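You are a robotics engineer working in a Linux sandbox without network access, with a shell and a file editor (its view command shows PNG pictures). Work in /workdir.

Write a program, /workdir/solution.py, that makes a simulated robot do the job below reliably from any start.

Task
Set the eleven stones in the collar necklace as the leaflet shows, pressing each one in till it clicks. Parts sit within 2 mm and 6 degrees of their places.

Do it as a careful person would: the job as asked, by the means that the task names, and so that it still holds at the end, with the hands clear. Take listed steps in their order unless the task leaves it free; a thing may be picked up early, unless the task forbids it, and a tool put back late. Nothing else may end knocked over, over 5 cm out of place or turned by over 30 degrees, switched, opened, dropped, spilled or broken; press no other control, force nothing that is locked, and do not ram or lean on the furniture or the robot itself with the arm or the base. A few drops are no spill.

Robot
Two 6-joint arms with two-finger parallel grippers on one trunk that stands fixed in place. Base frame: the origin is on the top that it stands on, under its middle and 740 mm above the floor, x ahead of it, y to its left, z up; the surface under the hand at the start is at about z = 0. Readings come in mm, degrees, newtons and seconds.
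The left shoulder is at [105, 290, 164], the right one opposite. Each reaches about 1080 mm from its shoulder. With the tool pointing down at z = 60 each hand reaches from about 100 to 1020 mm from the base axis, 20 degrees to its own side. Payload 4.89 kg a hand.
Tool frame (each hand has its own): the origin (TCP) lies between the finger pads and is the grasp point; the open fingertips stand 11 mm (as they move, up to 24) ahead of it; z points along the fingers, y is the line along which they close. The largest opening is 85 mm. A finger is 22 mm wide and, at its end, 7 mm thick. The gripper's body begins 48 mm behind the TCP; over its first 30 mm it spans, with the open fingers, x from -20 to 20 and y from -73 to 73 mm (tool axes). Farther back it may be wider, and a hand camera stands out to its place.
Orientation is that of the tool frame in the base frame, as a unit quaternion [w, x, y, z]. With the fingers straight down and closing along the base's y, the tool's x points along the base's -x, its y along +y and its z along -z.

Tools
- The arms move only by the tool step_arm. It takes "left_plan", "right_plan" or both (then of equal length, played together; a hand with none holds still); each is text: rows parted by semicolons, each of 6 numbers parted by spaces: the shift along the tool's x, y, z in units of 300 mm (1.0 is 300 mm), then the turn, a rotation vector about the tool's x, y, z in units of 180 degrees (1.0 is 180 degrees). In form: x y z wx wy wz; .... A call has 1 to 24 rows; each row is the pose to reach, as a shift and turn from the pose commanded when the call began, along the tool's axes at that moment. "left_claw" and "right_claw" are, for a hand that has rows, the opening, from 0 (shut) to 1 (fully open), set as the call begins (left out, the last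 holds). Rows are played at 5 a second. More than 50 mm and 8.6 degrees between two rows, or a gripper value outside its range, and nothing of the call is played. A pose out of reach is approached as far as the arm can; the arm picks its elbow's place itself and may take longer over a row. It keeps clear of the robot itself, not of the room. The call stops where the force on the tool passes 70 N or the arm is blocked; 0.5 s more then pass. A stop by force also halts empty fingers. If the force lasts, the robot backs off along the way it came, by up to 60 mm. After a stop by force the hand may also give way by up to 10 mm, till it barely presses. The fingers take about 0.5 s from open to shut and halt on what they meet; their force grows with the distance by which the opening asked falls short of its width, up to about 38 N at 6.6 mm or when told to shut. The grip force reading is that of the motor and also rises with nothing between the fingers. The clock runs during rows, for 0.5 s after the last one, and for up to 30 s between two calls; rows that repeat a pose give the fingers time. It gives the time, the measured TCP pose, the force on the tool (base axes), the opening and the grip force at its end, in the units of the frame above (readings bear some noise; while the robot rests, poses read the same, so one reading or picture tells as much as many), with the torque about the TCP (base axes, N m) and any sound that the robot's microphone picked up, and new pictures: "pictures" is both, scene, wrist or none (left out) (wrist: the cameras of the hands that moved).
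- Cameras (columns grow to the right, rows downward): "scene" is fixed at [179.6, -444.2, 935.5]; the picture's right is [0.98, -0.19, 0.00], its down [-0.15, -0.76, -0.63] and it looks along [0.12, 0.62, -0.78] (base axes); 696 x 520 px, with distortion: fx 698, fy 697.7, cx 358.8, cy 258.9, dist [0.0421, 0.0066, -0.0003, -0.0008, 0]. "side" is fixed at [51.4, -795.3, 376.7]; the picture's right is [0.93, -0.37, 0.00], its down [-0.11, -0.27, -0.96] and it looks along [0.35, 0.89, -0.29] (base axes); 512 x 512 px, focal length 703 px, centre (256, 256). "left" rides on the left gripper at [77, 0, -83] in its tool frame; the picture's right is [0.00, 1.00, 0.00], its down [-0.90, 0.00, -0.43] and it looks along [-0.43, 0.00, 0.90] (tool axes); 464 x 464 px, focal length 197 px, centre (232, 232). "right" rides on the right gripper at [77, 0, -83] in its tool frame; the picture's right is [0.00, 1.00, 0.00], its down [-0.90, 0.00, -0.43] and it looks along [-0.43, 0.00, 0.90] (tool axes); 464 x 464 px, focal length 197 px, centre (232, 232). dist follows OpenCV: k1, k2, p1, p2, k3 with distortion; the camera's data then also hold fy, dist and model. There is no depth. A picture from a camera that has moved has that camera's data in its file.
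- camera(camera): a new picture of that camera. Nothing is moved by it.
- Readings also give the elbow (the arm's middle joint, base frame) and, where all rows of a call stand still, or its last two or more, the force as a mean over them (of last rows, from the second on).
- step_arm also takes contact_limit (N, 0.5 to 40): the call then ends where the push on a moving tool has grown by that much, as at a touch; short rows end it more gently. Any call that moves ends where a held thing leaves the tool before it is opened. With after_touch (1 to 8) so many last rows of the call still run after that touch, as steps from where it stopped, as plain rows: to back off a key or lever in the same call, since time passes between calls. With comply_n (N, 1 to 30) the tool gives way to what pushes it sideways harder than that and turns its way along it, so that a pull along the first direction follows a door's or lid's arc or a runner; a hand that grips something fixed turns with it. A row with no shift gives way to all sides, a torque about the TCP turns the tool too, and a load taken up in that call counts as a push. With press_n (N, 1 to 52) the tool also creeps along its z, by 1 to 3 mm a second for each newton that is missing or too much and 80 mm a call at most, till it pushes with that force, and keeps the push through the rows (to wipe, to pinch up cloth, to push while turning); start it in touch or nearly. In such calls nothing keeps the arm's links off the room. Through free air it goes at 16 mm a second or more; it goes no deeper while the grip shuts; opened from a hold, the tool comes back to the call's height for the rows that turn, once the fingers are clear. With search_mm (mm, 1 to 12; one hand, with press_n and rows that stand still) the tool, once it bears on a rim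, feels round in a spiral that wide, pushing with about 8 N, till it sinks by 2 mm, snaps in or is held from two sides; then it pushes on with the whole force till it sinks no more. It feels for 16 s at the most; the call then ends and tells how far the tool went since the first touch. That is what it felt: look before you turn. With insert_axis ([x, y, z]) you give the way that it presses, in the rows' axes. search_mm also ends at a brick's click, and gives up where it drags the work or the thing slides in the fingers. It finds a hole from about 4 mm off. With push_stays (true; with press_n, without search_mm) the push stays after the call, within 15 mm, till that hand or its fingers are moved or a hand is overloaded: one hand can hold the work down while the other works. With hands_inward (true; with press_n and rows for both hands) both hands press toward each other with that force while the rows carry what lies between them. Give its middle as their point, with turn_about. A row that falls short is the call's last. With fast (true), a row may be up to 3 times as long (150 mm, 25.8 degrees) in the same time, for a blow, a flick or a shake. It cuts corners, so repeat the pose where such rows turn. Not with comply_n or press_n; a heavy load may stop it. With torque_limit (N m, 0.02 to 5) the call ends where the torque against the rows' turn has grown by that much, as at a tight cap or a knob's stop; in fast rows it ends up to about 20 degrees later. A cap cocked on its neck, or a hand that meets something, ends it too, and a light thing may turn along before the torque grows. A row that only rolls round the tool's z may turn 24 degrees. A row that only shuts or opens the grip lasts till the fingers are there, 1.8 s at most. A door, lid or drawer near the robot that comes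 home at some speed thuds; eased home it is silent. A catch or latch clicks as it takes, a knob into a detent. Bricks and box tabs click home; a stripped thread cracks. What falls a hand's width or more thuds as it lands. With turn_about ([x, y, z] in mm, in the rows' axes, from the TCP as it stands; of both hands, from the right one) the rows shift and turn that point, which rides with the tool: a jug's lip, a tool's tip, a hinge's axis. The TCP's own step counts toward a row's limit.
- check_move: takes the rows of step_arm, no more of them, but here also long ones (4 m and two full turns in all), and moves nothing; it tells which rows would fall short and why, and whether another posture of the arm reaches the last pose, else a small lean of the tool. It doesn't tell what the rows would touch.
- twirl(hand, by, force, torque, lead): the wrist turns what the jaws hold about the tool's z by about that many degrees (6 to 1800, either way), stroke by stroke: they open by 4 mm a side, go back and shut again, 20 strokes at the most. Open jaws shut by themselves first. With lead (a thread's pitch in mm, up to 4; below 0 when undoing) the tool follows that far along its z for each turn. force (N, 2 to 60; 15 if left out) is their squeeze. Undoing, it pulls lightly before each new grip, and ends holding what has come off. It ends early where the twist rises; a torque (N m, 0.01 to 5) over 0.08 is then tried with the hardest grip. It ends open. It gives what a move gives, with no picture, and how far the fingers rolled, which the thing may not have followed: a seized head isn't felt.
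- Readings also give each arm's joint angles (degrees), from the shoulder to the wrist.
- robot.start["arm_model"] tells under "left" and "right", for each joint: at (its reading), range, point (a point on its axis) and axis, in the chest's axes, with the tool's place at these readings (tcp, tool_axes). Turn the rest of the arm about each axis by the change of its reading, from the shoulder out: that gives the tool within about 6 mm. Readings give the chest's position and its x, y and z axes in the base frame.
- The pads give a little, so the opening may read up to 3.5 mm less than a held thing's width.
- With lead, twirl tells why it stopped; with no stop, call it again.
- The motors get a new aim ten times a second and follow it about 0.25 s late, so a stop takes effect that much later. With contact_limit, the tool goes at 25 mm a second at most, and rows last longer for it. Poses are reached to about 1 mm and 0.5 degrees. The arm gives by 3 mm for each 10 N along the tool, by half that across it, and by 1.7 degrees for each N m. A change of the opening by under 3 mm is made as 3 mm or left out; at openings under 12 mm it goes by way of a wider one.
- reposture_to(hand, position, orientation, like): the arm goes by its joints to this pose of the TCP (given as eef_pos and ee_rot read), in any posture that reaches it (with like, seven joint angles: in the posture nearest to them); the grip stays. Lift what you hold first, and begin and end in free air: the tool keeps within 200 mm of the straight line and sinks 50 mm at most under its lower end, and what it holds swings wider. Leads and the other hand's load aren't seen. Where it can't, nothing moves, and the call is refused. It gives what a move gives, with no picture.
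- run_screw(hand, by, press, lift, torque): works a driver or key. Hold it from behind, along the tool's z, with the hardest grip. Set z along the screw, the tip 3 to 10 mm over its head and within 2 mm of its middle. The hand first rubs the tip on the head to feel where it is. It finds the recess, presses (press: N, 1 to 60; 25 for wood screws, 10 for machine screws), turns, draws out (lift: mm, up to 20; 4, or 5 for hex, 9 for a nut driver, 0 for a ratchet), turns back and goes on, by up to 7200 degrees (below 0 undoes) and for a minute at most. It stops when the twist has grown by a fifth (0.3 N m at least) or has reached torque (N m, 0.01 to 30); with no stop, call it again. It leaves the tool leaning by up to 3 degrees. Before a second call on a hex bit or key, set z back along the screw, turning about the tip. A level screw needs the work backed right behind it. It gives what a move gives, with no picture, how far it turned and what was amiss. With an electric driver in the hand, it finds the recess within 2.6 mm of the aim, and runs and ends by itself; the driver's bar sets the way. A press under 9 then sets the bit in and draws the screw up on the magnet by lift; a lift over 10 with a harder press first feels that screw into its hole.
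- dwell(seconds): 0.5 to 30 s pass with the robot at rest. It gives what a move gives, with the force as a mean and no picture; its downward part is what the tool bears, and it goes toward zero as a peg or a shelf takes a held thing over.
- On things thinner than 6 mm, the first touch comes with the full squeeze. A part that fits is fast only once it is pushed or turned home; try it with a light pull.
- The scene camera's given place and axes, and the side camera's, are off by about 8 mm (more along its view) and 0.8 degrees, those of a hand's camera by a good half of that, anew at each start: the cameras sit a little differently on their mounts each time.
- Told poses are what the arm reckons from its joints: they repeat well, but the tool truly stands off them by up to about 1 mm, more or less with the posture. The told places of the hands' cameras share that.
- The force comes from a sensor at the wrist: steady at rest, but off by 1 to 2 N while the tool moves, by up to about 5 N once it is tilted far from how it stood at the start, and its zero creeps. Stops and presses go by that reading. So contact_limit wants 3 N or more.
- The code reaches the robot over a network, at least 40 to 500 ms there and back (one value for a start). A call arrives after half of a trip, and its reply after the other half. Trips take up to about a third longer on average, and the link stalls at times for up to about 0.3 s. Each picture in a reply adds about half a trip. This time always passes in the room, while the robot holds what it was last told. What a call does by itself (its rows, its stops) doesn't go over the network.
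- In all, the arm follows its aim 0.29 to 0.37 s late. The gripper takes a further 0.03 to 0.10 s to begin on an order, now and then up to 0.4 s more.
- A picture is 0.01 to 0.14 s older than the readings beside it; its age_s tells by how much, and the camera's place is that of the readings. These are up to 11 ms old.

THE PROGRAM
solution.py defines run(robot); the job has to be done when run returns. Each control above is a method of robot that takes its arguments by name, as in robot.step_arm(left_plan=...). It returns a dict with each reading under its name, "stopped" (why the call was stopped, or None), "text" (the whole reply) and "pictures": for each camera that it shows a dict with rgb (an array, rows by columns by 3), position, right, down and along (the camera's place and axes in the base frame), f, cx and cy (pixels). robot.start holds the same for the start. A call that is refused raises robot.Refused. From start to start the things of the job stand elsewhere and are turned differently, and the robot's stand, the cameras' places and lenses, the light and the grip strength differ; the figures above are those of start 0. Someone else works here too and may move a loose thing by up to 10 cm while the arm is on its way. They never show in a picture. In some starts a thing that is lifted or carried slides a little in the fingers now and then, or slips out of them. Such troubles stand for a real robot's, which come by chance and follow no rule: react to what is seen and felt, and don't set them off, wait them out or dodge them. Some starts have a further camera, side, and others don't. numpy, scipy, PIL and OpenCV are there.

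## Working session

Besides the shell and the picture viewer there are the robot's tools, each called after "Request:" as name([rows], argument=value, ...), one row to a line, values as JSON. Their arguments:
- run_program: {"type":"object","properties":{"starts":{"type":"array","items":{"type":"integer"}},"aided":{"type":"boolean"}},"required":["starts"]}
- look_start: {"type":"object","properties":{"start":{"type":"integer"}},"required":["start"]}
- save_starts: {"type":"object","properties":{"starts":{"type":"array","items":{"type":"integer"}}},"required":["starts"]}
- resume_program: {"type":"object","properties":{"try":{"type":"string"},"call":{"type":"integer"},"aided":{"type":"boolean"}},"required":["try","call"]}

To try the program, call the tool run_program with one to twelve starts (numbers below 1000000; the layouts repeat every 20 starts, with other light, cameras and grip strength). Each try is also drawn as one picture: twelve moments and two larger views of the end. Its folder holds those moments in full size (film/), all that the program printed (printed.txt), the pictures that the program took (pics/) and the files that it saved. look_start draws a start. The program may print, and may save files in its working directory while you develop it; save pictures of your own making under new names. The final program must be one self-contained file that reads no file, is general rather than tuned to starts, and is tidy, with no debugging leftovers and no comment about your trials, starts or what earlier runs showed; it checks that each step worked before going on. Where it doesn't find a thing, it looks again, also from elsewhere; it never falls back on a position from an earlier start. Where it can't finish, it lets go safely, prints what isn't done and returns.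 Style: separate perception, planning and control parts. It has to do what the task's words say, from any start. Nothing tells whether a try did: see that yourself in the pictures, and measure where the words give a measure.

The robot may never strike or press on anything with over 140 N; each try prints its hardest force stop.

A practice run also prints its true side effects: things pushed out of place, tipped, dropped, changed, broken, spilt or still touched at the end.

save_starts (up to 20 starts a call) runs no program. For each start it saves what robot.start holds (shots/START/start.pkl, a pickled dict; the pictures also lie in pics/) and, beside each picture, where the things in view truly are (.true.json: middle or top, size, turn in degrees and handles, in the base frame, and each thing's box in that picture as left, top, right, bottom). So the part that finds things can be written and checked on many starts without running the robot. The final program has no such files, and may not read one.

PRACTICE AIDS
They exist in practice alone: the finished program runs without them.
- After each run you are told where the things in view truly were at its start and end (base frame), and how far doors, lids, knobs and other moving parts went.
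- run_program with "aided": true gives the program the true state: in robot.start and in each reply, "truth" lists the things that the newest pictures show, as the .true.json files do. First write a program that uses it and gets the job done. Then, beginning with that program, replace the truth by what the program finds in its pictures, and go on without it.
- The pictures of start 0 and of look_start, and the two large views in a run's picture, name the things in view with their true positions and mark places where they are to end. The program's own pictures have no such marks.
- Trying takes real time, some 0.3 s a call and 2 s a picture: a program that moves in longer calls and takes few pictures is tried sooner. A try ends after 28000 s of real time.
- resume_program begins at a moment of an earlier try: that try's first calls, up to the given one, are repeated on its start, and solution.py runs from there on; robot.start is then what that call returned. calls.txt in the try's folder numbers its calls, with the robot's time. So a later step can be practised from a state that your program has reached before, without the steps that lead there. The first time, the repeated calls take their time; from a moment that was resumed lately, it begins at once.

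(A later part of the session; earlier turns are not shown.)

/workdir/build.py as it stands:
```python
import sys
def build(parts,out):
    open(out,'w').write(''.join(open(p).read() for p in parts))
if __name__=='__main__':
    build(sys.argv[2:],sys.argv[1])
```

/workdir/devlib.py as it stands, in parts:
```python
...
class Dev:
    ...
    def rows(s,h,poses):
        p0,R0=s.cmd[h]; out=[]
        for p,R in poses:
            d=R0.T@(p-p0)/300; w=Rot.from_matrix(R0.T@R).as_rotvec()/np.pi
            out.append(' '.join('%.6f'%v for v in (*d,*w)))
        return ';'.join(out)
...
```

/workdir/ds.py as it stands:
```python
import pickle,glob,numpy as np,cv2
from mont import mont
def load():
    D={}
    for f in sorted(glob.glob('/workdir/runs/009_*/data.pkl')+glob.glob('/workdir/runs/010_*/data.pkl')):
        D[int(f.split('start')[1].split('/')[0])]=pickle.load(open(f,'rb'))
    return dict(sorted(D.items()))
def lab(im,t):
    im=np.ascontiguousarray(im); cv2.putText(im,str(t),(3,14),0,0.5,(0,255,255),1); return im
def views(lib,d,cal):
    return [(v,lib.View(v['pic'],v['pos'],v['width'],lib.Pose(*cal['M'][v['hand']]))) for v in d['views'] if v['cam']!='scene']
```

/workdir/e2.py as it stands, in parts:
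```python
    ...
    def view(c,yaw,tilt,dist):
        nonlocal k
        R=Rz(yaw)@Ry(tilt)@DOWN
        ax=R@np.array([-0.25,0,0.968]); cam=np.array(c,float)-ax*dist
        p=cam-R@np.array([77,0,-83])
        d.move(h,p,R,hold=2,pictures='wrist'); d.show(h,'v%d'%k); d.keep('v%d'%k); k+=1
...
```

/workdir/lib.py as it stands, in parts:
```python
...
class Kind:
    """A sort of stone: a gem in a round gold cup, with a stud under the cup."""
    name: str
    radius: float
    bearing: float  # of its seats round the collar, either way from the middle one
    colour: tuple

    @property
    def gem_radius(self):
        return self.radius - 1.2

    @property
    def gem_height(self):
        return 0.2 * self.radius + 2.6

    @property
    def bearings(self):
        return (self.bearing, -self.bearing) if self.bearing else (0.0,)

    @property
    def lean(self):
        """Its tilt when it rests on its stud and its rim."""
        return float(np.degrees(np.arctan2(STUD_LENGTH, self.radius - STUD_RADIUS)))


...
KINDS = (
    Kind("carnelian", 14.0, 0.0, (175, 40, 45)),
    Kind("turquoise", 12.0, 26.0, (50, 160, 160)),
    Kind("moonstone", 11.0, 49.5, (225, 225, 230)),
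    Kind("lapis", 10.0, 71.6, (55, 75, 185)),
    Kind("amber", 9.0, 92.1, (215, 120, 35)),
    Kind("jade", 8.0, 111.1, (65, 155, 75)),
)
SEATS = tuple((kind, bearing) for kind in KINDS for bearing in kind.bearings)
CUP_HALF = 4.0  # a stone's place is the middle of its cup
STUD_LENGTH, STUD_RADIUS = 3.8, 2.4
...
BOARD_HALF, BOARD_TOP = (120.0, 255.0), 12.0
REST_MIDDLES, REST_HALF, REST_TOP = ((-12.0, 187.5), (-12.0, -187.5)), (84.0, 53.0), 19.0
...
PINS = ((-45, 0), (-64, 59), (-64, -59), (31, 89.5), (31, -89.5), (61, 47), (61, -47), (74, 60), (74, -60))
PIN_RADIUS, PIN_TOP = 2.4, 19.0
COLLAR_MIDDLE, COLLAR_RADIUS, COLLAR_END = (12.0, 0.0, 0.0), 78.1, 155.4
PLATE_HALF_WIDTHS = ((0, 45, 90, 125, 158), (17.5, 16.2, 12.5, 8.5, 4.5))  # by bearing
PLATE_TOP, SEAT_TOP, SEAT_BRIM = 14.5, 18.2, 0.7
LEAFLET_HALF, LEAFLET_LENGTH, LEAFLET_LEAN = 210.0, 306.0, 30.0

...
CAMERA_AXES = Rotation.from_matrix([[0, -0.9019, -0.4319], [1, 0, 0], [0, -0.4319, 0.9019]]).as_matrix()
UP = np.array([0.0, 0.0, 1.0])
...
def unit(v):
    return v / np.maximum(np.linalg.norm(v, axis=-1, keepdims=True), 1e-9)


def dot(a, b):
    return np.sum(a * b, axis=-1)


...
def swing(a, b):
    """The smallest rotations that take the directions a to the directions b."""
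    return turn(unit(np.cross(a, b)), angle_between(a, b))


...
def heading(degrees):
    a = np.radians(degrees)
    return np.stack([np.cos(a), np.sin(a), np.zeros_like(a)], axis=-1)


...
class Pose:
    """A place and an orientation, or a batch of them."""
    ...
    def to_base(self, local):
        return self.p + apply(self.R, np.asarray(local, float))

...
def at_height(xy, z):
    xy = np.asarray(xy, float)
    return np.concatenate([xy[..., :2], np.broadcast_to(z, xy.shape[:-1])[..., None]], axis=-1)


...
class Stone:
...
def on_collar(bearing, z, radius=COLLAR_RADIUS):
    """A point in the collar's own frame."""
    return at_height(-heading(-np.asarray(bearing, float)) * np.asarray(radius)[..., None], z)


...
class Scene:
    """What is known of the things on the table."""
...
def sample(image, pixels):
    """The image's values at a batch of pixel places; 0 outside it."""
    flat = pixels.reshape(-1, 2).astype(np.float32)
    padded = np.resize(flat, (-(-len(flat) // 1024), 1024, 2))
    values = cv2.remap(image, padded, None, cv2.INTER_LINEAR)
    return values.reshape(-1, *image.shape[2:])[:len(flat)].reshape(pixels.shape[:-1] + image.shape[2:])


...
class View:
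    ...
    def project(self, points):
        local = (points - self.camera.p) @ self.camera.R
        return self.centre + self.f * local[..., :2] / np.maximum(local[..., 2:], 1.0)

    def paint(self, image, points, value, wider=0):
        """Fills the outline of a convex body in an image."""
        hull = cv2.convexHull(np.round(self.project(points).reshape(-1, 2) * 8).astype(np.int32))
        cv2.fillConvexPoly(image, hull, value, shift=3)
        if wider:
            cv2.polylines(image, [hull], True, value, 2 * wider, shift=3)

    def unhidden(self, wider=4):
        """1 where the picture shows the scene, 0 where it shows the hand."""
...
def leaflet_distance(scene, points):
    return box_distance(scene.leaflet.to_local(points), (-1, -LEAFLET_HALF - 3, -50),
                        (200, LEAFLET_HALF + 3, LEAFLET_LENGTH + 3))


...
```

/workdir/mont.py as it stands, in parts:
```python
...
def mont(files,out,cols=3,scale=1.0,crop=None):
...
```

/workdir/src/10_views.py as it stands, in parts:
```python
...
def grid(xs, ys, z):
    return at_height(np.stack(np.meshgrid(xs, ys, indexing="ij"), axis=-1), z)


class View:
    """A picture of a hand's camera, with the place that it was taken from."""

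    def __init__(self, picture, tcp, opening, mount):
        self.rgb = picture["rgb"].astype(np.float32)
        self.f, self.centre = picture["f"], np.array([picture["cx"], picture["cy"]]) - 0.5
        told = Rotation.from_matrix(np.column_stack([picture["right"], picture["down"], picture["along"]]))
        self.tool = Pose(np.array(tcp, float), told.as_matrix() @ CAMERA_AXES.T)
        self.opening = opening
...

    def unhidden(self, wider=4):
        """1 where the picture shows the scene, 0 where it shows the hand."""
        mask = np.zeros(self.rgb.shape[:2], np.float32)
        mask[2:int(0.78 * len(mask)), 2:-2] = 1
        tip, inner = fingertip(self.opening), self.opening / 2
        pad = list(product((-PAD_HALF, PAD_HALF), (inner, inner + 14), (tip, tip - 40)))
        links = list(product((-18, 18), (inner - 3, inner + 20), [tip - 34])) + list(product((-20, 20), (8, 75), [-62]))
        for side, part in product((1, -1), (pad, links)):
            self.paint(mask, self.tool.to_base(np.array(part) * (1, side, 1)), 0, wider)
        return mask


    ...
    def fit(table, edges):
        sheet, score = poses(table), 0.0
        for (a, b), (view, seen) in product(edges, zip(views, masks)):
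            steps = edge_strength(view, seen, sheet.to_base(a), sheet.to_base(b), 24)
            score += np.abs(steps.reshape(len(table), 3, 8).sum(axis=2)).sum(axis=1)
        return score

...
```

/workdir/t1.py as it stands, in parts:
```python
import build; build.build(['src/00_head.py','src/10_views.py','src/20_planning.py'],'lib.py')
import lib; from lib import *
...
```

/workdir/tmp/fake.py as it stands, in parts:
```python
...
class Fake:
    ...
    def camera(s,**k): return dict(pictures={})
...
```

```bash
cd /workdir && sed -i 's/210.0, 306.0, 30.0/210.0, 297.0, 27.0/' src/00_head.py && sed -i 's/(-1, -LEAFLET_HALF - 3, -50)/(-4, -LEAFLET_HALF - 5, -50)/; s/(200, LEAFLET_HALF + 3, LEAFLET_LENGTH + 3)/(200, LEAFLET_HALF + 5, LEAFLET_LENGTH + 5)/' src/20_planning.py && python3 t1.py | sed 's/|.*| leaf//' | tr '\n' ';' && cat > t2.py <<'E'
import lib; from lib import *
from ds import *
np.set_printoptions(precision=2,suppress=True,linewidth=200)
D=load(); C=pickle.load(open('tmp/cal.pkl','rb')); K={k.name:k for k in KINDS}
rng=np.random.default_rng(0); S={}
for k,d in D.items():
    B=Pose(*C[k]['B']['left']); B.p[2]=0
    ST=[t for t in d['truth'] if 'stone' in t['name']]
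    SC=np.array([t['centre'] for t in ST])
    for n,(v,w) in enumerate(views(lib,d,C[k])):
        if v['tag']=='park': continue
        m=w.unhidden(6); ms=m.copy()
        for c in SC: w.paint(ms,c+15*np.array(list(product((-1,1),repeat=3))),0,2)
        def add(name,P,mask):
            px=w.project(P); ok=sample(mask,px)>.99
            if ok.sum()>5: S.setdefault(name,[]).append((k,v['hand'],n,sample(w.rgb,px[ok])))
        U=lambda lo,hi,n=300: rng.uniform(lo,hi,(n,3))
        add('table',B.to_base(np.vstack([U((-220,-250,0),(-140,250,0)),U((-100,275,0),(100,340,0)),U((-100,-340,0),(100,-275,0))])),ms)
        add('felt',B.to_base(np.vstack([U((-25,-35,12),(50,35,12)),U((-110,100,12),(110,125,12)),U((-110,-125,12),(110,-100,12))])),ms)
        add('wood',B.to_base(np.vstack([U((-90,168,19),(66,207,19)),U((-90,-207,19),(66,-168,19))])),ms)
        a=rng.uniform(0,360,30)
        add('seat',B.to_base(np.vstack([on_collar(b,SEAT_TOP)+(12,0,0)+heading(a)*(kk.radius*.5+2) for kk,b in SEATS])),ms)
        add('plate',B.to_base(on_collar(np.r_[rng.uniform(125,145,60),-rng.uniform(125,145,60)],14.5)+(12,0,0)),ms)
        if v['tag'].startswith('stone'):
            t=ST[int(v['tag'][5:])]; kk=K[t['name'].split()[0]]; c=np.array(t['centre'])
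            if not any(np.allclose(c,u['centre']) for u in d['last']) and k in(1,13,19) and t['name'][:3] in('tur','lap') : continue
            disc=heading(rng.uniform(0,360,200))*np.sqrt(rng.uniform(0,1,(200,1)))
            if t['tilt']<2:
                add(kk.name,c+disc*(kk.radius-3.5)+(0,0,5.5),m)
                to=np.degrees(np.arctan2(*(w.camera.p-c)[1::-1]))
                add('side',c+heading(to+rng.uniform(-55,55,100))*kk.radius+rng.uniform(-2.5,1,(100,1))*UP,m)
            if t['tilt']>178:
                add('under',c+unit(disc)*(kk.radius-2)+(0,0,4.3),m)
pickle.dump(S,open('tmp/col.pkl','wb'))
E
python3 t2.py && python3 - <<'E'
import pickle,numpy as np,cv2
np.set_printoptions(precision=2,suppress=True,linewidth=200)
S=pickle.load(open('/workdir/tmp/col.pkl','rb'))
def uv(c): l=np.log(c+8); return np.stack([l[...,0]-l[...,1],l[...,2]-l[...,1]],-1)
for name in('table','felt','wood'):
    G={}
    for k,h,n,c in S[name]: G.setdefault((k,h),[]).append(np.median(uv(c),0))
    M=np.array([np.median(g,0) for g in G.values()])
    print(name,'mean',M.mean(0),'between cams',M.std(0),'within',np.mean([np.std(g,0) for g in G.values()],0))
    if name=='table': W={k:np.median(g,0) for k,g in G.items()}
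ims=[]
for name,L in S.items():
    c=np.vstack([c*np.exp(-np.array([W[k,h][0],0,W[k,h][1]])) for k,h,n,c in L]); raw=np.vstack([l[3] for l in L])
    x=uv(c); H=np.histogram2d(-x[:,1],x[:,0],bins=300,range=[[-1.6,2.4],[-2,2]])[0]
    im=cv2.applyColorMap((255*np.log1p(H*3e4/len(x))/6).clip(0,255).astype(np.uint8),cv2.COLORMAP_INFERNO)
    im[120,::3]=120; im[::3,150]=120; im[45::75,::10]=90; im[::10,0::75]=90
    cv2.putText(im,name,(3,14),0,.5,(255,255,255)); ims.append(im)
    print(name,len(c),'med',np.median(c,0).round(),'G pct',np.percentile(c[:,1],[2,16,50,84,98]).round(),'sat',(raw.max(1)>248).mean().round(2),'uv',np.median(x,0),np.percentile(x,5,axis=0),np.percentile(x,95,axis=0))
from mont import mont
mont(ims,'/workdir/tmp/m.png',5,1)
E
```

```text
 0 [5. 1.] 0  [-92.  -1.] 0.0 0.8 0.8; 1 [ 5. -7.] 0  [-97.  -8.] -0.1 0.8 0.8; 2 [1. 1.] 0  [-92.   5.] 0.9 0.7 0.7; 3 [1. 1.] 0  [-90.   3.] 0.4 0.7 0.8; 5 [1. 1.] 0  [-91.  -4.] -0.2 0.8 0.7; 7 [1. 1.] 0  [-91.   3.] 0.1 0.7 0.6; 8 [1. 1.] 0  [-95.  -4.] 0.5 0.7 0.7; 9 [1. 9.] 0  [-93.   0.] 0.1 0.7 0.7;10 [-11.  -3.] 0  [-91.  -0.] -0.3 0.7 0.7;12 [-3.  5.] 0  [-90.   5.] -0.4 0.7 0.6;13 [-3. -7.] 0  [-91.  -6.] 0.4 0.7 0.7;14 [1. 1.] 0  [-92.   2.] 0.2 0.7 0.7;15 [5. 5.] 0  [-92.   5.] 0.2 0.7 0.7;16 [ 5. -3.] 0  [-90.  -3.] -0.4 0.8 0.7;19 [1. 5.] 0  [-92.   4.] 0.2 0.7 0.7;37 [5. 5.] 0  [-91.   6.] 0.2 0.7 0.7;table mean [0.   0.02] between cams [0.04 0.04] within [0.03 0.04]
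felt mean [-0.03  0.11] between cams [0.05 0.04] within [0.01 0.02]
wood mean [ 0.16 -0.23] between cams [0.05 0.04] within [0.03 0.04]
table 91814 med [134. 135. 135.] G pct [ 62.  91. 135. 170. 215.] sat 0.01 uv [0. 0.] [-0.05 -0.15] [0.09 0.06]
felt 138739 med [84. 88. 97.] G pct [ 41.  62.  88. 130. 184.] sat 0.0 uv [-0.03  0.09] [-0.1   0.02] [0.02 0.17]
wood 96159 med [211. 178. 137.] G pct [ 87. 129. 178. 219. 254.] sat 0.16 uv [ 0.17 -0.25] [ 0.04 -0.31] [ 0.22 -0.14]
seat 59556 med [167. 170. 178.] G pct [ 84. 115. 170. 250. 255.] sat 0.22 uv [-0.01  0.02] [-0.09 -0.08] [0.06 0.12]
plate 24465 med [164. 137.  73.] G pct [ 61.  88. 137. 241. 255.] sat 0.18 uv [ 0.17 -0.56] [-0.02 -0.79] [ 0.27 -0.07]
amber 6000 med [197. 125.  51.] G pct [ 70.  92. 125. 178. 237.] sat 0.21 uv [ 0.43 -0.74] [ 0.09 -1.21] [ 0.51 -0.07]
side 18500 med [56. 43. 19.] G pct [ 19.  27.  43.  70. 106.] sat 0.0 uv [ 0.21 -0.65] [ 0.12 -0.9 ] [ 0.32 -0.31]
jade 6600 med [ 64. 135.  83.] G pct [ 82. 104. 135. 176. 239.] sat 0.01 uv [-0.63 -0.45] [-0.85 -0.56] [-0.21 -0.08]
moonstone 10000 med [216. 221. 223.] G pct [127. 169. 221. 253. 255.] sat 0.32 uv [-0.  0.] [-0.07 -0.08] [0.06 0.06]
lapis 6000 med [ 60.  90. 183.] G pct [ 39.  63.  90. 151. 254.] sat 0.1 uv [-0.27  0.68] [-0.49  0.08] [-0.02  0.83]
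under 6000 med [163. 133.  65.] G pct [ 66.  78. 133. 227. 255.] sat 0.11 uv [ 0.18 -0.65] [-0.02 -0.82] [ 0.27 -0.04]
turquoise 5400 med [ 56. 165. 167.] G pct [ 90. 119. 165. 226. 255.] sat 0.07 uv [-0.97  0.  ] [-1.28 -0.06] [-0.21  0.07]
carnelian 3000 med [167.  54.  51.] G pct [ 28.  39.  54. 101. 193.] sat 0.08 uv [ 0.99 -0.05] [ 0.18 -0.18] [1.34 0.2 ]
```

View /workdir/tmp/m.png

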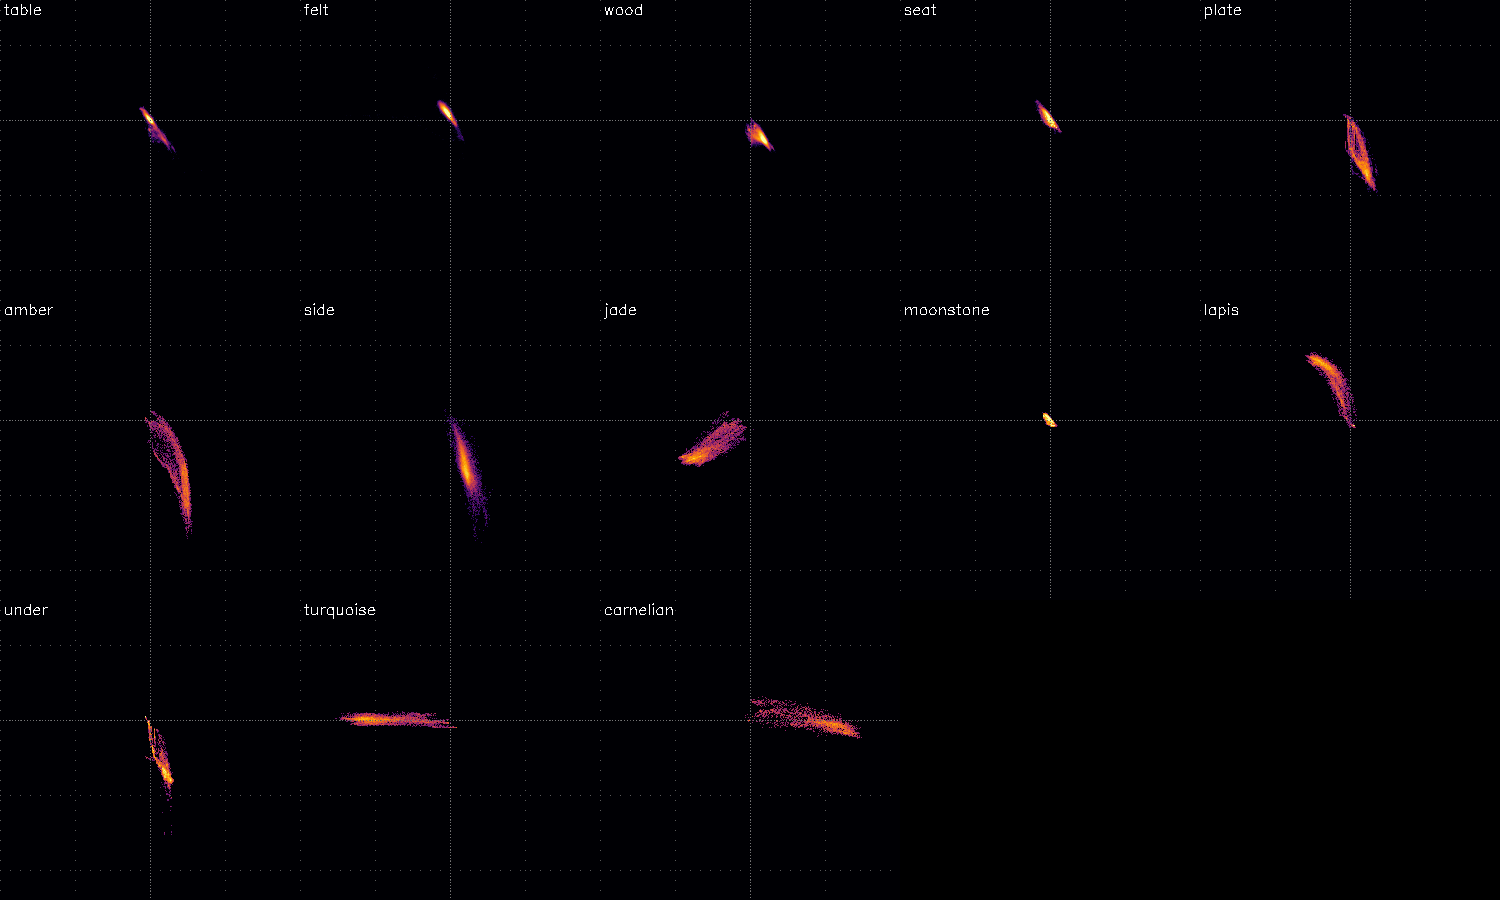

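```bash
cd /workdir && python3 - <<'E'
import pickle,numpy as np,cv2
np.set_printoptions(precision=2,suppress=True,linewidth=200)
S=pickle.load(open('/workdir/tmp/col.pkl','rb'))
G={}
for k,h,n,c in S['felt']: G.setdefault((k,h),[]).append(np.median(c/c[:,1:2],0))
W={k:np.array([.955,1,1.10])/np.median(g,0) for k,g in G.items()}
for name,L in S.items():
    c=np.vstack([c*W[k,h] for k,h,n,c in L]); raw=np.vstack([l[3] for l in L]); 
    for tag,ok in(('',raw.max(1)<248),('clip',raw.max(1)>=248)):
        if ok.sum()<100 or(tag and name in('table','felt','seat')): continue
        x=c[ok]; M=x.max(1)+10
        a=(x[:,0]-(x[:,1]+x[:,2])/2)/M; b=(x[:,1]-x[:,2])*.866/M
        z=a+1j*b; m=np.angle(np.median(a)+1j*np.median(b)); r=z*np.exp(-1j*m)
        print('%-10s%-5s hue %4.0f along'%(name,tag,np.degrees(m)),np.percentile(r.real,[1,5,25,50,75,95,99]),'perp',np.percentile(r.imag,[1,5,25,75,95,99]))
E
```

```text
table           hue -173 along [-0.3  -0.14 -0.03  0.01  0.04  0.1   0.16] perp [-0.14 -0.09 -0.02  0.01  0.04  0.08]
felt            hue -138 along [-0.02  0.04  0.08  0.11  0.13  0.17  0.21] perp [-0.02 -0.01 -0.01  0.01  0.02  0.03]
wood            hue   34 along [0.1  0.19 0.26 0.3  0.32 0.36 0.4 ] perp [-0.03 -0.02 -0.01  0.01  0.03  0.06]
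wood      clip  hue   46 along [-0.01  0.07  0.14  0.21  0.25  0.3   0.32] perp [-0.07 -0.06 -0.03  0.03  0.08  0.09]
seat            hue -151 along [-0.13 -0.1  -0.01  0.04  0.09  0.17  0.2 ] perp [-0.04 -0.03 -0.01  0.01  0.02  0.03]
plate           hue   43 along [0.02 0.14 0.38 0.48 0.52 0.56 0.59] perp [-0.06 -0.05 -0.03  0.01  0.07  0.09]
plate     clip  hue   57 along [-0.03  0.    0.12  0.27  0.39  0.46  0.5 ] perp [-0.1  -0.07 -0.04  0.02  0.05  0.07]
amber           hue   29 along [0.08 0.22 0.51 0.6  0.66 0.71 0.73] perp [-0.07 -0.05 -0.02  0.02  0.06  0.1 ]
amber     clip  hue   38 along [-0.03  0.04  0.29  0.5   0.6   0.67  0.69] perp [-0.07 -0.06 -0.04  0.02  0.09  0.11]
side            hue   42 along [0.15 0.3  0.43 0.49 0.53 0.59 0.66] perp [-0.09 -0.06 -0.02  0.01  0.03  0.05]
jade            hue  133 along [0.12 0.17 0.32 0.42 0.47 0.51 0.52] perp [-0.12 -0.08 -0.02  0.05  0.13  0.19]
moonstone       hue -167 along [-0.1  -0.06 -0.01  0.02  0.05  0.1   0.12] perp [-0.05 -0.03 -0.01  0.01  0.03  0.04]
moonstone clip  hue  165 along [-0.08 -0.07 -0.05  0.03  0.08  0.11  0.11] perp [-0.09 -0.09 -0.08  0.05  0.09  0.11]
lapis           hue -131 along [0.13 0.26 0.46 0.57 0.62 0.66 0.68] perp [-0.04 -0.03 -0.02  0.01  0.03  0.05]
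lapis     clip  hue -147 along [-0.12 -0.12 -0.06  0.15  0.34  0.61  0.62] perp [-0.04 -0.03 -0.01  0.07  0.14  0.15]
under           hue   43 along [0.06 0.15 0.42 0.51 0.55 0.58 0.61] perp [-0.07 -0.06 -0.03  0.03  0.07  0.08]
under     clip  hue   56 along [-0.05 -0.05  0.06  0.11  0.32  0.54  0.55] perp [-0.13 -0.12  0.    0.04  0.05  0.06]
turquoise       hue -179 along [0.14 0.3  0.52 0.62 0.67 0.71 0.74] perp [-0.05 -0.05 -0.02  0.02  0.05  0.07]
turquoise clip  hue  166 along [-0.09 -0.06  0.06  0.18  0.28  0.43  0.5 ] perp [-0.09 -0.09 -0.02  0.05  0.09  0.12]
carnelian       hue    2 along [0.01 0.12 0.5  0.63 0.7  0.75 0.78] perp [-0.13 -0.1  -0.02  0.02  0.03  0.05]
carnelian clip  hue    1 along [-0.03  0.01  0.33  0.59  0.64  0.68  0.7 ] perp [-0.17 -0.16 -0.03  0.01  0.02  0.05]
```

```bash
cd /workdir && python3 - <<'E'
s=open('src/00_head.py').read()
s=s.replace("    colour: tuple\n","    colour: tuple  # hue, and least and greatest saturation, of its gem; None is white\n")
for a,b in (("(175, 40, 45)","(2, 0.42, 0.8)"),("(50, 160, 160)","(180, 0.42, 0.8)"),("(225, 225, 230)","None"),("(55, 75, 185)","(229, 0.38, 0.75)"),("(215, 120, 35)","(29, 0.47, 0.8)"),("(65, 155, 75)","(133, 0.28, 0.6)")): s=s.replace(a,b)
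s=s.replace("0.2 * self.radius + 2.6","0.3 * self.radius + 1.6")
open('src/00_head.py','w').write(s)
s=open('src/10_views.py').read()
a=s.index('class View:'); b=s.index('    def unhidden')
s=s[:a]+'''class Pinhole:
    """A camera: its pose, its focal length and the pixel on its axis."""

    def __init__(self, camera, f, centre):
        self.camera, self.f, self.centre = camera, f, centre

    def project(self, points):
        local = (points - self.camera.p) @ self.camera.R
        return self.centre + self.f * local[..., :2] / np.maximum(local[..., 2:], 1.0)

    def paint(self, image, points, value, wider=0):
        """Fills the outline of a convex body in an image."""
        points = points.reshape(-1, 3)
        if ((points - self.camera.p) @ self.camera.R[:, 2]).min() < 5:
            return
        hull = cv2.convexHull(np.round(self.project(points) * 8).astype(np.int32))
        cv2.fillConvexPoly(image, hull, value, shift=3)
        if wider:
            cv2.polylines(image, [hull], True, value, 2 * wider, shift=3)


class View(Pinhole):
    """A picture of a hand's camera, with the place that it was taken from."""

    def __init__(self, picture, tcp, opening, mount):
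        super().__init__(None, picture["f"], np.array([picture["cx"], picture["cy"]]) - 0.5)
        told = Rotation.from_matrix(np.column_stack([picture["right"], picture["down"], picture["along"]]))
        self.tool = Pose(np.array(tcp, float), told.as_matrix() @ CAMERA_AXES.T)
        self.rgb, self.opening = picture["rgb"].astype(np.float32), opening
        self.evidence = self.seen = None
        self.set_mount(mount)

    def set_mount(self, mount):
        """The mount is the camera's pose in the tool's frame."""
        self.camera = Pose(self.tool.to_base(mount.p), self.tool.R @ mount.R)

'''+s[b:]
open('src/10_views.py','w').write(s)
E
cat > src/12_stones.py <<'E'


# ======================================================================================
# Perception: the stones
# ======================================================================================

TABLE, FELT, WOOD, PLATE, SILVER, UNKNOWN = range(6)
GOLD_COLOUR, WOOD_COLOUR, GREY_COLOUR = (43, 0.35, 0.65), (34, 0.17, 0.38), (35, -0.2, 0.12)
FELT_TINT = np.array([0.955, 1.0, 1.1])
ROUND = heading(np.arange(0, 360, 22.5))


def block(middle, half, low, high):
    return np.array([(middle[0] + x * half[0], middle[1] + y * half[1], z)
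                     for x, y, z in product((-1, 1), (-1, 1), (low, high))])


def drum(place, radius, low, high):
    return np.concatenate([at_height(place[:2] + radius * ROUND[:, :2], z) for z in (low, high)])


def stone_hull(stone):
    rings = ((-CUP_HALF - STUD_LENGTH, STUD_RADIUS), (-CUP_HALF, stone.kind.radius), (CUP_HALF + 1, stone.kind.radius),
             (CUP_HALF + stone.kind.gem_height, 0.55 * stone.kind.radius))
    frame = Pose(stone.centre, swing(UP, unit(stone.axis + 1e-4)))
    return frame.to_base(np.concatenate([at_height(radius * ROUND, z) for z, radius in rings]))


def backdrop(view, scene):
    """What each pixel would show if there were no stones."""
    labels = np.full(view.rgb.shape[:2], TABLE, np.uint8)
    for y, z in product(np.arange(-1, 1, 0.25) * LEAFLET_HALF, np.arange(0, 1, 0.125) * LEAFLET_LENGTH):
        tile = list(product([0], (y - 8, y + LEAFLET_HALF / 4 + 8), (z + 14, z + LEAFLET_LENGTH / 8 + 14)))
        view.paint(labels, scene.leaflet.to_base(tile), UNKNOWN)
    strips = [(0, y) for y in np.arange(-0.9, 1, 0.2) * BOARD_HALF[1]]
    for strip in strips:
        view.paint(labels, scene.board.to_base(block(strip, (BOARD_HALF[0], BOARD_HALF[1] / 10), 0, BOARD_TOP)), WOOD)
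    for x, y in strips:
        inside = block((x, y * 0.988), (BOARD_HALF[0] - 3, BOARD_HALF[1] / 10), BOARD_TOP, BOARD_TOP)
        view.paint(labels, scene.board.to_base(inside), FELT)
    for middle in REST_MIDDLES:
        view.paint(labels, scene.board.to_base(block(middle, REST_HALF, BOARD_TOP, REST_TOP)), WOOD)
    bearings = np.linspace(-COLLAR_END - 4, COLLAR_END + 4, 33)
    half = np.interp(np.abs(bearings), *PLATE_HALF_WIDTHS)
    plate = np.stack([on_collar(bearings, z, COLLAR_RADIUS + side * half)
                      for side, z in product((-1, 1), (BOARD_TOP, PLATE_TOP + 1))], axis=1)
    for piece in zip(plate, plate[1:]):
        view.paint(labels, scene.collar.to_base(piece), PLATE)
    for kind, bearing in SEATS:
        seat = drum(on_collar(bearing, 0), kind.radius + SEAT_BRIM, PLATE_TOP, SEAT_TOP)
        view.paint(labels, scene.collar.to_base(seat), SILVER)
    for pin in PINS:
        view.paint(labels, scene.board.to_base(drum(np.array(pin), PIN_RADIUS, BOARD_TOP, PIN_TOP)), SILVER)
    return labels


def colour_misfit(chroma, clipped, colour, glossy):
    """How unlikely each pixel is on a surface of this colour; gloss and glare wash a colour out."""
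    hue, least, greatest = colour
    turned = chroma * np.complex64(np.exp(-1j * np.radians(hue)))
    along, aside = turned.real, turned.imag
    misfit = (aside / 0.045) ** 2 / 2 + ((along - np.clip(along, least, greatest)) / 0.05) ** 2 / 2
    washed = (aside / 0.08) ** 2 / 2 + ((along - np.clip(along, 0, greatest)) / 0.08) ** 2 / 2
    return np.minimum(np.minimum(misfit, washed + np.where(clipped, 0.0, 2.2 if glossy else 6.0)), 6.0)


def weigh_pixels(view, scene):
    """Gives the view, for gold and for each gem, how far each pixel speaks for it (1) or for the backdrop (-1)."""
    labels, seen = backdrop(view, scene), view.unhidden(2)
    near = [cv2.dilate((labels == label).astype(np.uint8), np.ones((5, 5))) > 0 for label in range(UNKNOWN)]
    rgb, clipped = view.rgb, view.rgb.max(axis=-1) > 247
    felt = (labels == FELT) & (seen > 0) & ~clipped
    if felt.sum() > 1500:
        rgb = rgb * np.float32(FELT_TINT / np.median(rgb[felt] / (rgb[felt][:, 1:2] + 0.1), axis=0))
    red, green, blue = np.moveaxis(rgb / (rgb.max(axis=-1, keepdims=True) + 10), -1, 0)
    chroma = (red - (green + blue) / 2) + np.complex64(0.866j) * (green - blue)

    # A pixel is bright if it outshines the table or felt round about it.
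    level = np.log(cv2.GaussianBlur(rgb[..., 1], (0, 0), 0.7) + 10) - np.float32([0, -0.4, 0.25, 0, 0, 0])[labels]
    plain = ~(near[WOOD] | near[PLATE] | near[SILVER]) & (seen > 0)
    window = np.ones((int(45 * view.f / view.camera.p[2]) | 1,) * 2, np.uint8)
    floor = cv2.dilate(cv2.erode(np.where(plain, level, np.float32(5.7)), window), window)
    floor = np.minimum(floor, np.median(level[plain]) + 0.35)
    bright = np.clip((level - floor - 0.2) / 0.25, 0, 1)

    grey, gold = colour_misfit(chroma, clipped, GREY_COLOUR, False), colour_misfit(chroma, clipped, GOLD_COLOUR, True)
    wood = colour_misfit(chroma, clipped, WOOD_COLOUR, False)
    options = ((near[TABLE] | near[FELT], grey + 3 * bright), (near[WOOD], wood), (near[PLATE], gold),
               (near[SILVER], np.minimum(grey, gold + 1)))
    background = np.minimum.reduce([np.where(where, misfit, 4.0) for where, misfit in options] + [4.0 + 0 * grey])
    misfits = {"gold": gold}
    for kind in KINDS:
        white = grey + 1.6 * (1 - bright) * ~near[SILVER]
        misfits[kind.name] = colour_misfit(chroma, clipped, kind.colour, True) if kind.colour else white
    view.seen = seen * (labels != UNKNOWN)
    view.evidence = {name: (np.clip((background - misfit) / 2, -1, 1) * view.seen).astype(np.float32)
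                     for name, misfit in misfits.items()}


class Patch(Pinhole):
    """The evidence round one place, as if the camera looked straight at it.

    Sums over a region are taken along its outline, through a field whose divergence is the evidence.
    """
    SIZE, STEP = 128, 0.55

    def __init__(self, view, place, others):
        sight = place - view.camera.p
        camera = Pose(view.camera.p, swing(view.camera.R[:, 2], unit(sight)) @ view.camera.R)
        super().__init__(camera, np.linalg.norm(sight) / self.STEP, np.full(2, self.SIZE / 2))
        offsets = np.arange(self.SIZE) - self.SIZE / 2
        rays = np.swapaxes(grid(offsets, offsets, self.f), 0, 1)
        self.view, self.pixels = view, view.project(camera.to_base(rays * self.STEP))
        self.seen = sample(view.seen, self.pixels)
        for stone in others:
            self.paint(self.seen, stone_hull(stone), 0, 1)
        self.fields = {}

    def field(self, name):
        if name not in self.fields:
            values = self.seen * (sample(self.view.evidence[name], self.pixels) if name else 1.0)
            kx, ky = np.meshgrid(np.fft.rfftfreq(self.SIZE), np.fft.fftfreq(self.SIZE))
            square = kx ** 2 + ky ** 2
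            spectrum = np.fft.rfft2(values) * np.exp(-14 * square) / (2j * np.pi * np.maximum(square, 1e-9))
            ramps = np.meshgrid(*[(np.arange(self.SIZE) - self.SIZE / 2) * values.mean() / 2] * 2)
            parts = [np.fft.irfft2(spectrum * k) + ramp for k, ramp in zip((kx, ky), ramps)]
            self.fields[name] = np.stack(parts, axis=-1).astype(np.float32)
        return self.fields[name]

    def sum(self, field, outline):
        """The evidence within outlines that run clockwise, in square mm."""
        outline = np.clip(outline, 1, self.SIZE - 2)
        ahead = np.roll(outline, -1, axis=-2)
        edge, flow = ahead - outline, sample(field, (ahead + outline) / 2)
        return (flow[..., 0] * edge[..., 1] - flow[..., 1] * edge[..., 0]).sum(axis=-1) * self.STEP ** 2

    def outlines(self, kind, centres, axes):
        """For a batch of stones: the outline of the whole, and that of the gem as far as it shows."""
        toward = unit(self.camera.p - centres)
        cos = dot(axes, toward)[:, None]
        across = unit(np.cross(axes, toward) + 1e-6 * self.camera.R[:, 0])
        upward, sin = np.cross(toward, across), np.sqrt(1 - np.minimum(cos ** 2, 1))
        far = np.cross(axes, across) * np.where(cos > 0, 1, -1)
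        radius, gem, height = kind.radius, kind.gem_radius, kind.gem_height
        crown = (gem ** 2 * np.abs(cos) * far + height ** 2 * sin * axes) / np.hypot(gem * cos, height * sin)
        angles = np.linspace(0, np.pi, 15)[:, None]

        def arc(level, width, bulge):
            middle = centres + level * axes
            return middle[:, None] - width * np.cos(angles) * across[:, None] + np.sin(angles) * bulge[:, None]

        rim, dome = arc(CUP_HALF, radius, radius * far), arc(CUP_HALF, gem, crown)
        foot, brim = arc(-CUP_HALF, radius, -radius * far), arc(CUP_HALF, gem, -gem * far)
        top = np.where(dot(dome - rim, (upward + 0 * across)[:, None])[..., None] > 0.35 * (radius - gem), dome, rim)
        sides = (rim[:, [0, -1]] + foot[:, [0, -1]]) / 2
        whole = np.concatenate([sides[:, :1], top, sides[:, 1:], foot[:, ::-1]], axis=1)
        shown = np.where(cos[..., None] > 0, np.concatenate([dome, brim[:, ::-1]], axis=1),
                         np.concatenate([top, rim[:, ::-1]], axis=1))
        return self.project(whole), self.project(shown)

    def score(self, kind, centres, axes):
        whole, gem = self.outlines(kind, centres, axes)
        return self.sum(self.field("gold"), whole) + self.sum(self.field(kind.name) - self.field("gold"), gem)

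    def area(self, stone):
        """How much of the stone's outline lies where the scene can be seen."""
        return self.sum(self.field(""), self.outlines(stone.kind, stone.centre[None], stone.axis[None])[0])[0]


def anneal(score, population, spread, rounds):
    """The best row near a population of rows, by breeding the best ones with a shrinking spread."""
    random = np.random.default_rng(0)
    values = score(population)
    for share in np.geomspace(1, 0.06, rounds):
        best = np.argsort(-values)[:20]
        parents = population[best][np.minimum(random.geometric(0.14, 160), len(best)) - 1]
        children = parents + share * spread * random.standard_normal(parents.shape)
        population, values = np.vstack([population[best], children]), np.concatenate([values[best], score(children)])
    best = np.argsort(-values)[:8]
    return population[best].mean(axis=0), values[best].mean()


def fit_stone(views, place, kinds, others):
    """The stone near a place that best explains the views; its score is the share of it that they confirm."""
    patches = [patch for patch in (Patch(view, place, others) for view in views) if patch.seen[44:84, 44:84].mean() > 0.3]
    if len(patches) < 2:
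        return None
    random = np.random.default_rng(0)
    axes = np.vstack([random.standard_normal((450, 3)), 0.2 * random.standard_normal((150, 3)) + UP,
                      0.1 * random.standard_normal((80, 3)) - UP])
    guesses = np.hstack([place + random.standard_normal(axes.shape) * (3.0, 3.0, 2.5), unit(axes)])

    def scorer(kind):
        return lambda rows: sum(patch.score(kind, rows[:, :3], unit(rows[:, 3:])) for patch in patches)

    spread = np.array([1.8] * 3 + [0.2] * 3)
    first = {kind: scorer(kind)(guesses) for kind in kinds}
    lead = max(values.max() for values in first.values())
    fits = [(kind, *anneal(scorer(kind), guesses[np.argsort(-values)[:30]], spread, 16))
            for kind, values in first.items() if values.max() >= lead - 0.35 * abs(lead)]
    kind, row, value = max(fits, key=lambda fit: fit[2])
    stone = Stone(kind, row[:3], unit(row[3:]))
    stone.score = value / max(sum(patch.area(stone) for patch in patches), 1.0)
    return stone
E
cat > t3.py <<'E'
import build; build.build(['src/00_head.py','src/10_views.py','src/12_stones.py','src/20_planning.py'],'lib.py')
import lib; from lib import *
from ds import *
import time,sys
np.set_printoptions(precision=1,suppress=True,linewidth=200)
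D=load(); C=pickle.load(open('tmp/cal.pkl','rb')); K={k.name:k for k in KINDS}
def scene(k):
    B=Pose(*C[k]['B']['left']); B.p=at_height((B.p+C[k]['B']['right'][0])/2,0.)
    return Scene(board=B,collar=Pose(B.to_base(COLLAR_MIDDLE),B.R),leaflet=Pose(*C[k]['leaf']))
def tile(w,st,place):
    p=Patch(w,place,[]); im=sample(w.rgb,p.pixels)[24:104,24:104,::-1].astype(np.uint8); im=cv2.resize(im,None,fx=1.6,fy=1.6)
    ev=np.stack([sample(w.evidence[n],p.pixels)[24:104,24:104] for n in(st.kind.name,'gold','gold')],-1); ev=cv2.resize((ev*127+127).astype(np.uint8),None,fx=1.6,fy=1.6)
    for o,c in zip(p.outlines(st.kind,st.centre[None],st.axis[None]),((0,0,255),(0,255,0))):
        for i in(im,ev): cv2.polylines(i,[np.round(((o[0]-24+.5)*1.6-.5)*8).astype(np.int32)],True,c,1,cv2.LINE_AA,3)
    return [im,ev]
if __name__=='__main__':
  res=[]; ims=[]; t0=time.time()
  for k,d in D.items():
    sc=scene(k); ST=[t for t in d['truth'] if 'stone' in t['name']]
    stones=[Stone(K[t['name'].split()[0]],np.array(t['centre']),UP) for t in ST]
    V=views(lib,d,C[k])
    for i,t in enumerate(ST):
        W=[w for v,w in V if v['tag']=='stone%d'%i]
        if not W or (k,i) in((1,2),(13,2),(19,5)): continue
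        for w in W: weigh_pixels(w,sc)
        place=np.array(t['centre'])+np.random.default_rng(i).normal(0,1.5,3)
        st=fit_stone(W,place,KINDS,[s for j,s in enumerate(stones) if j!=i])
        h=stone_hull(st); e=(h.min(0)+h.max(0))/2-t['centre']
        bad=st.kind!=stones[i].kind or abs(st.tilt-t['tilt'])>5 or np.abs(e).max()>1.6 or st.score<0.45
        res.append((*e,st.tilt-t['tilt'],st.score,t['tilt']))
        if bad:
            print(k,i,t['name'][:4],t['tilt'],'->',st.kind.name[:4],round(st.tilt),e,round(st.score,2))
            ims+=[lab(x,'%d.%d'%(k,i)) for w in W for x in tile(w,st,st.centre)]
  res=np.array(res); np.set_printoptions(precision=2); print(len(res),res.mean(0),res.std(0),np.percentile(res[:,4],[0,5,50]),time.time()-t0)
  mont(ims[:120],'tmp/m.png',12,1)
E
python3 t3.py
```

```text
0 4 moon 0 -> moon 4 [-0.3  0.1  1.7] 0.78
1 4 moon 0 -> moon 1 [-0.7  0.3  1.8] 0.89
3 4 moon 0 -> moon 4 [ 0.1 -0.4  2.3] 0.82
5 7 ambe 90 -> ambe 83 [1.2 0.5 1. ] 0.8
7 4 moon 180 -> turq 168 [ 0.2  0.3 -0.2] 0.8
9 4 moon 0 -> moon 2 [ 1.1 -0.3  1.6] 0.87
9 6 lapi 180 -> moon 170 [ 1.4  0.5 -0.7] 0.74
9 9 jade 154 -> carn 144 [ 6.9 -0.4  4.1] 0.47
10 4 moon 0 -> lapi 11 [-0.2  0.4  0.4] 0.8
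10 6 lapi 180 -> lapi 173 [0.2 0.1 0.1] 0.8
12 3 moon 0 -> moon 1 [ 0.7 -0.4  2.1] 0.89
12 6 lapi 26 -> lapi 26 [ 0.4 -0.5  1.7] 0.76
12 8 ambe 0 -> ambe 6 [-0.3  0.   0.7] 0.86
12 9 jade 34 -> carn 156 [-11.3  22.3   4.1] 0.59
13 3 moon 180 -> carn 170 [0.7 3.  1.1] 0.64
13 6 lapi 0 -> lapi 4 [-0.  -0.   1.8] 0.8
13 7 ambe 0 -> ambe 8 [0.1 0.  1.7] 0.87
13 8 ambe 50 -> ambe 56 [-0.9 -0.2  0.2] 0.81
14 3 moon 0 -> moon 1 [ 0.7 -0.1  1.9] 0.87
14 5 lapi 0 -> lapi 3 [ 0.6 -0.1  1.8] 0.75
16 3 moon 0 -> moon 2 [1.2 0.2 1.9] 0.82
19 10 jade 180 -> carn 158 [-0.6 -6.8 -2.2] 0.42
37 0 carn 0 -> carn 6 [0.1 0.7 1.1] 0.84
37 7 ambe 90 -> ambe 82 [0.2 0.6 0.7] 0.69
102 [ 0.06  0.22  0.84  1.34  0.75 31.08] [ 1.41  2.35  0.82 12.71  0.11 55.74] [0.42 0.54 0.78] 28.86717700958252
```

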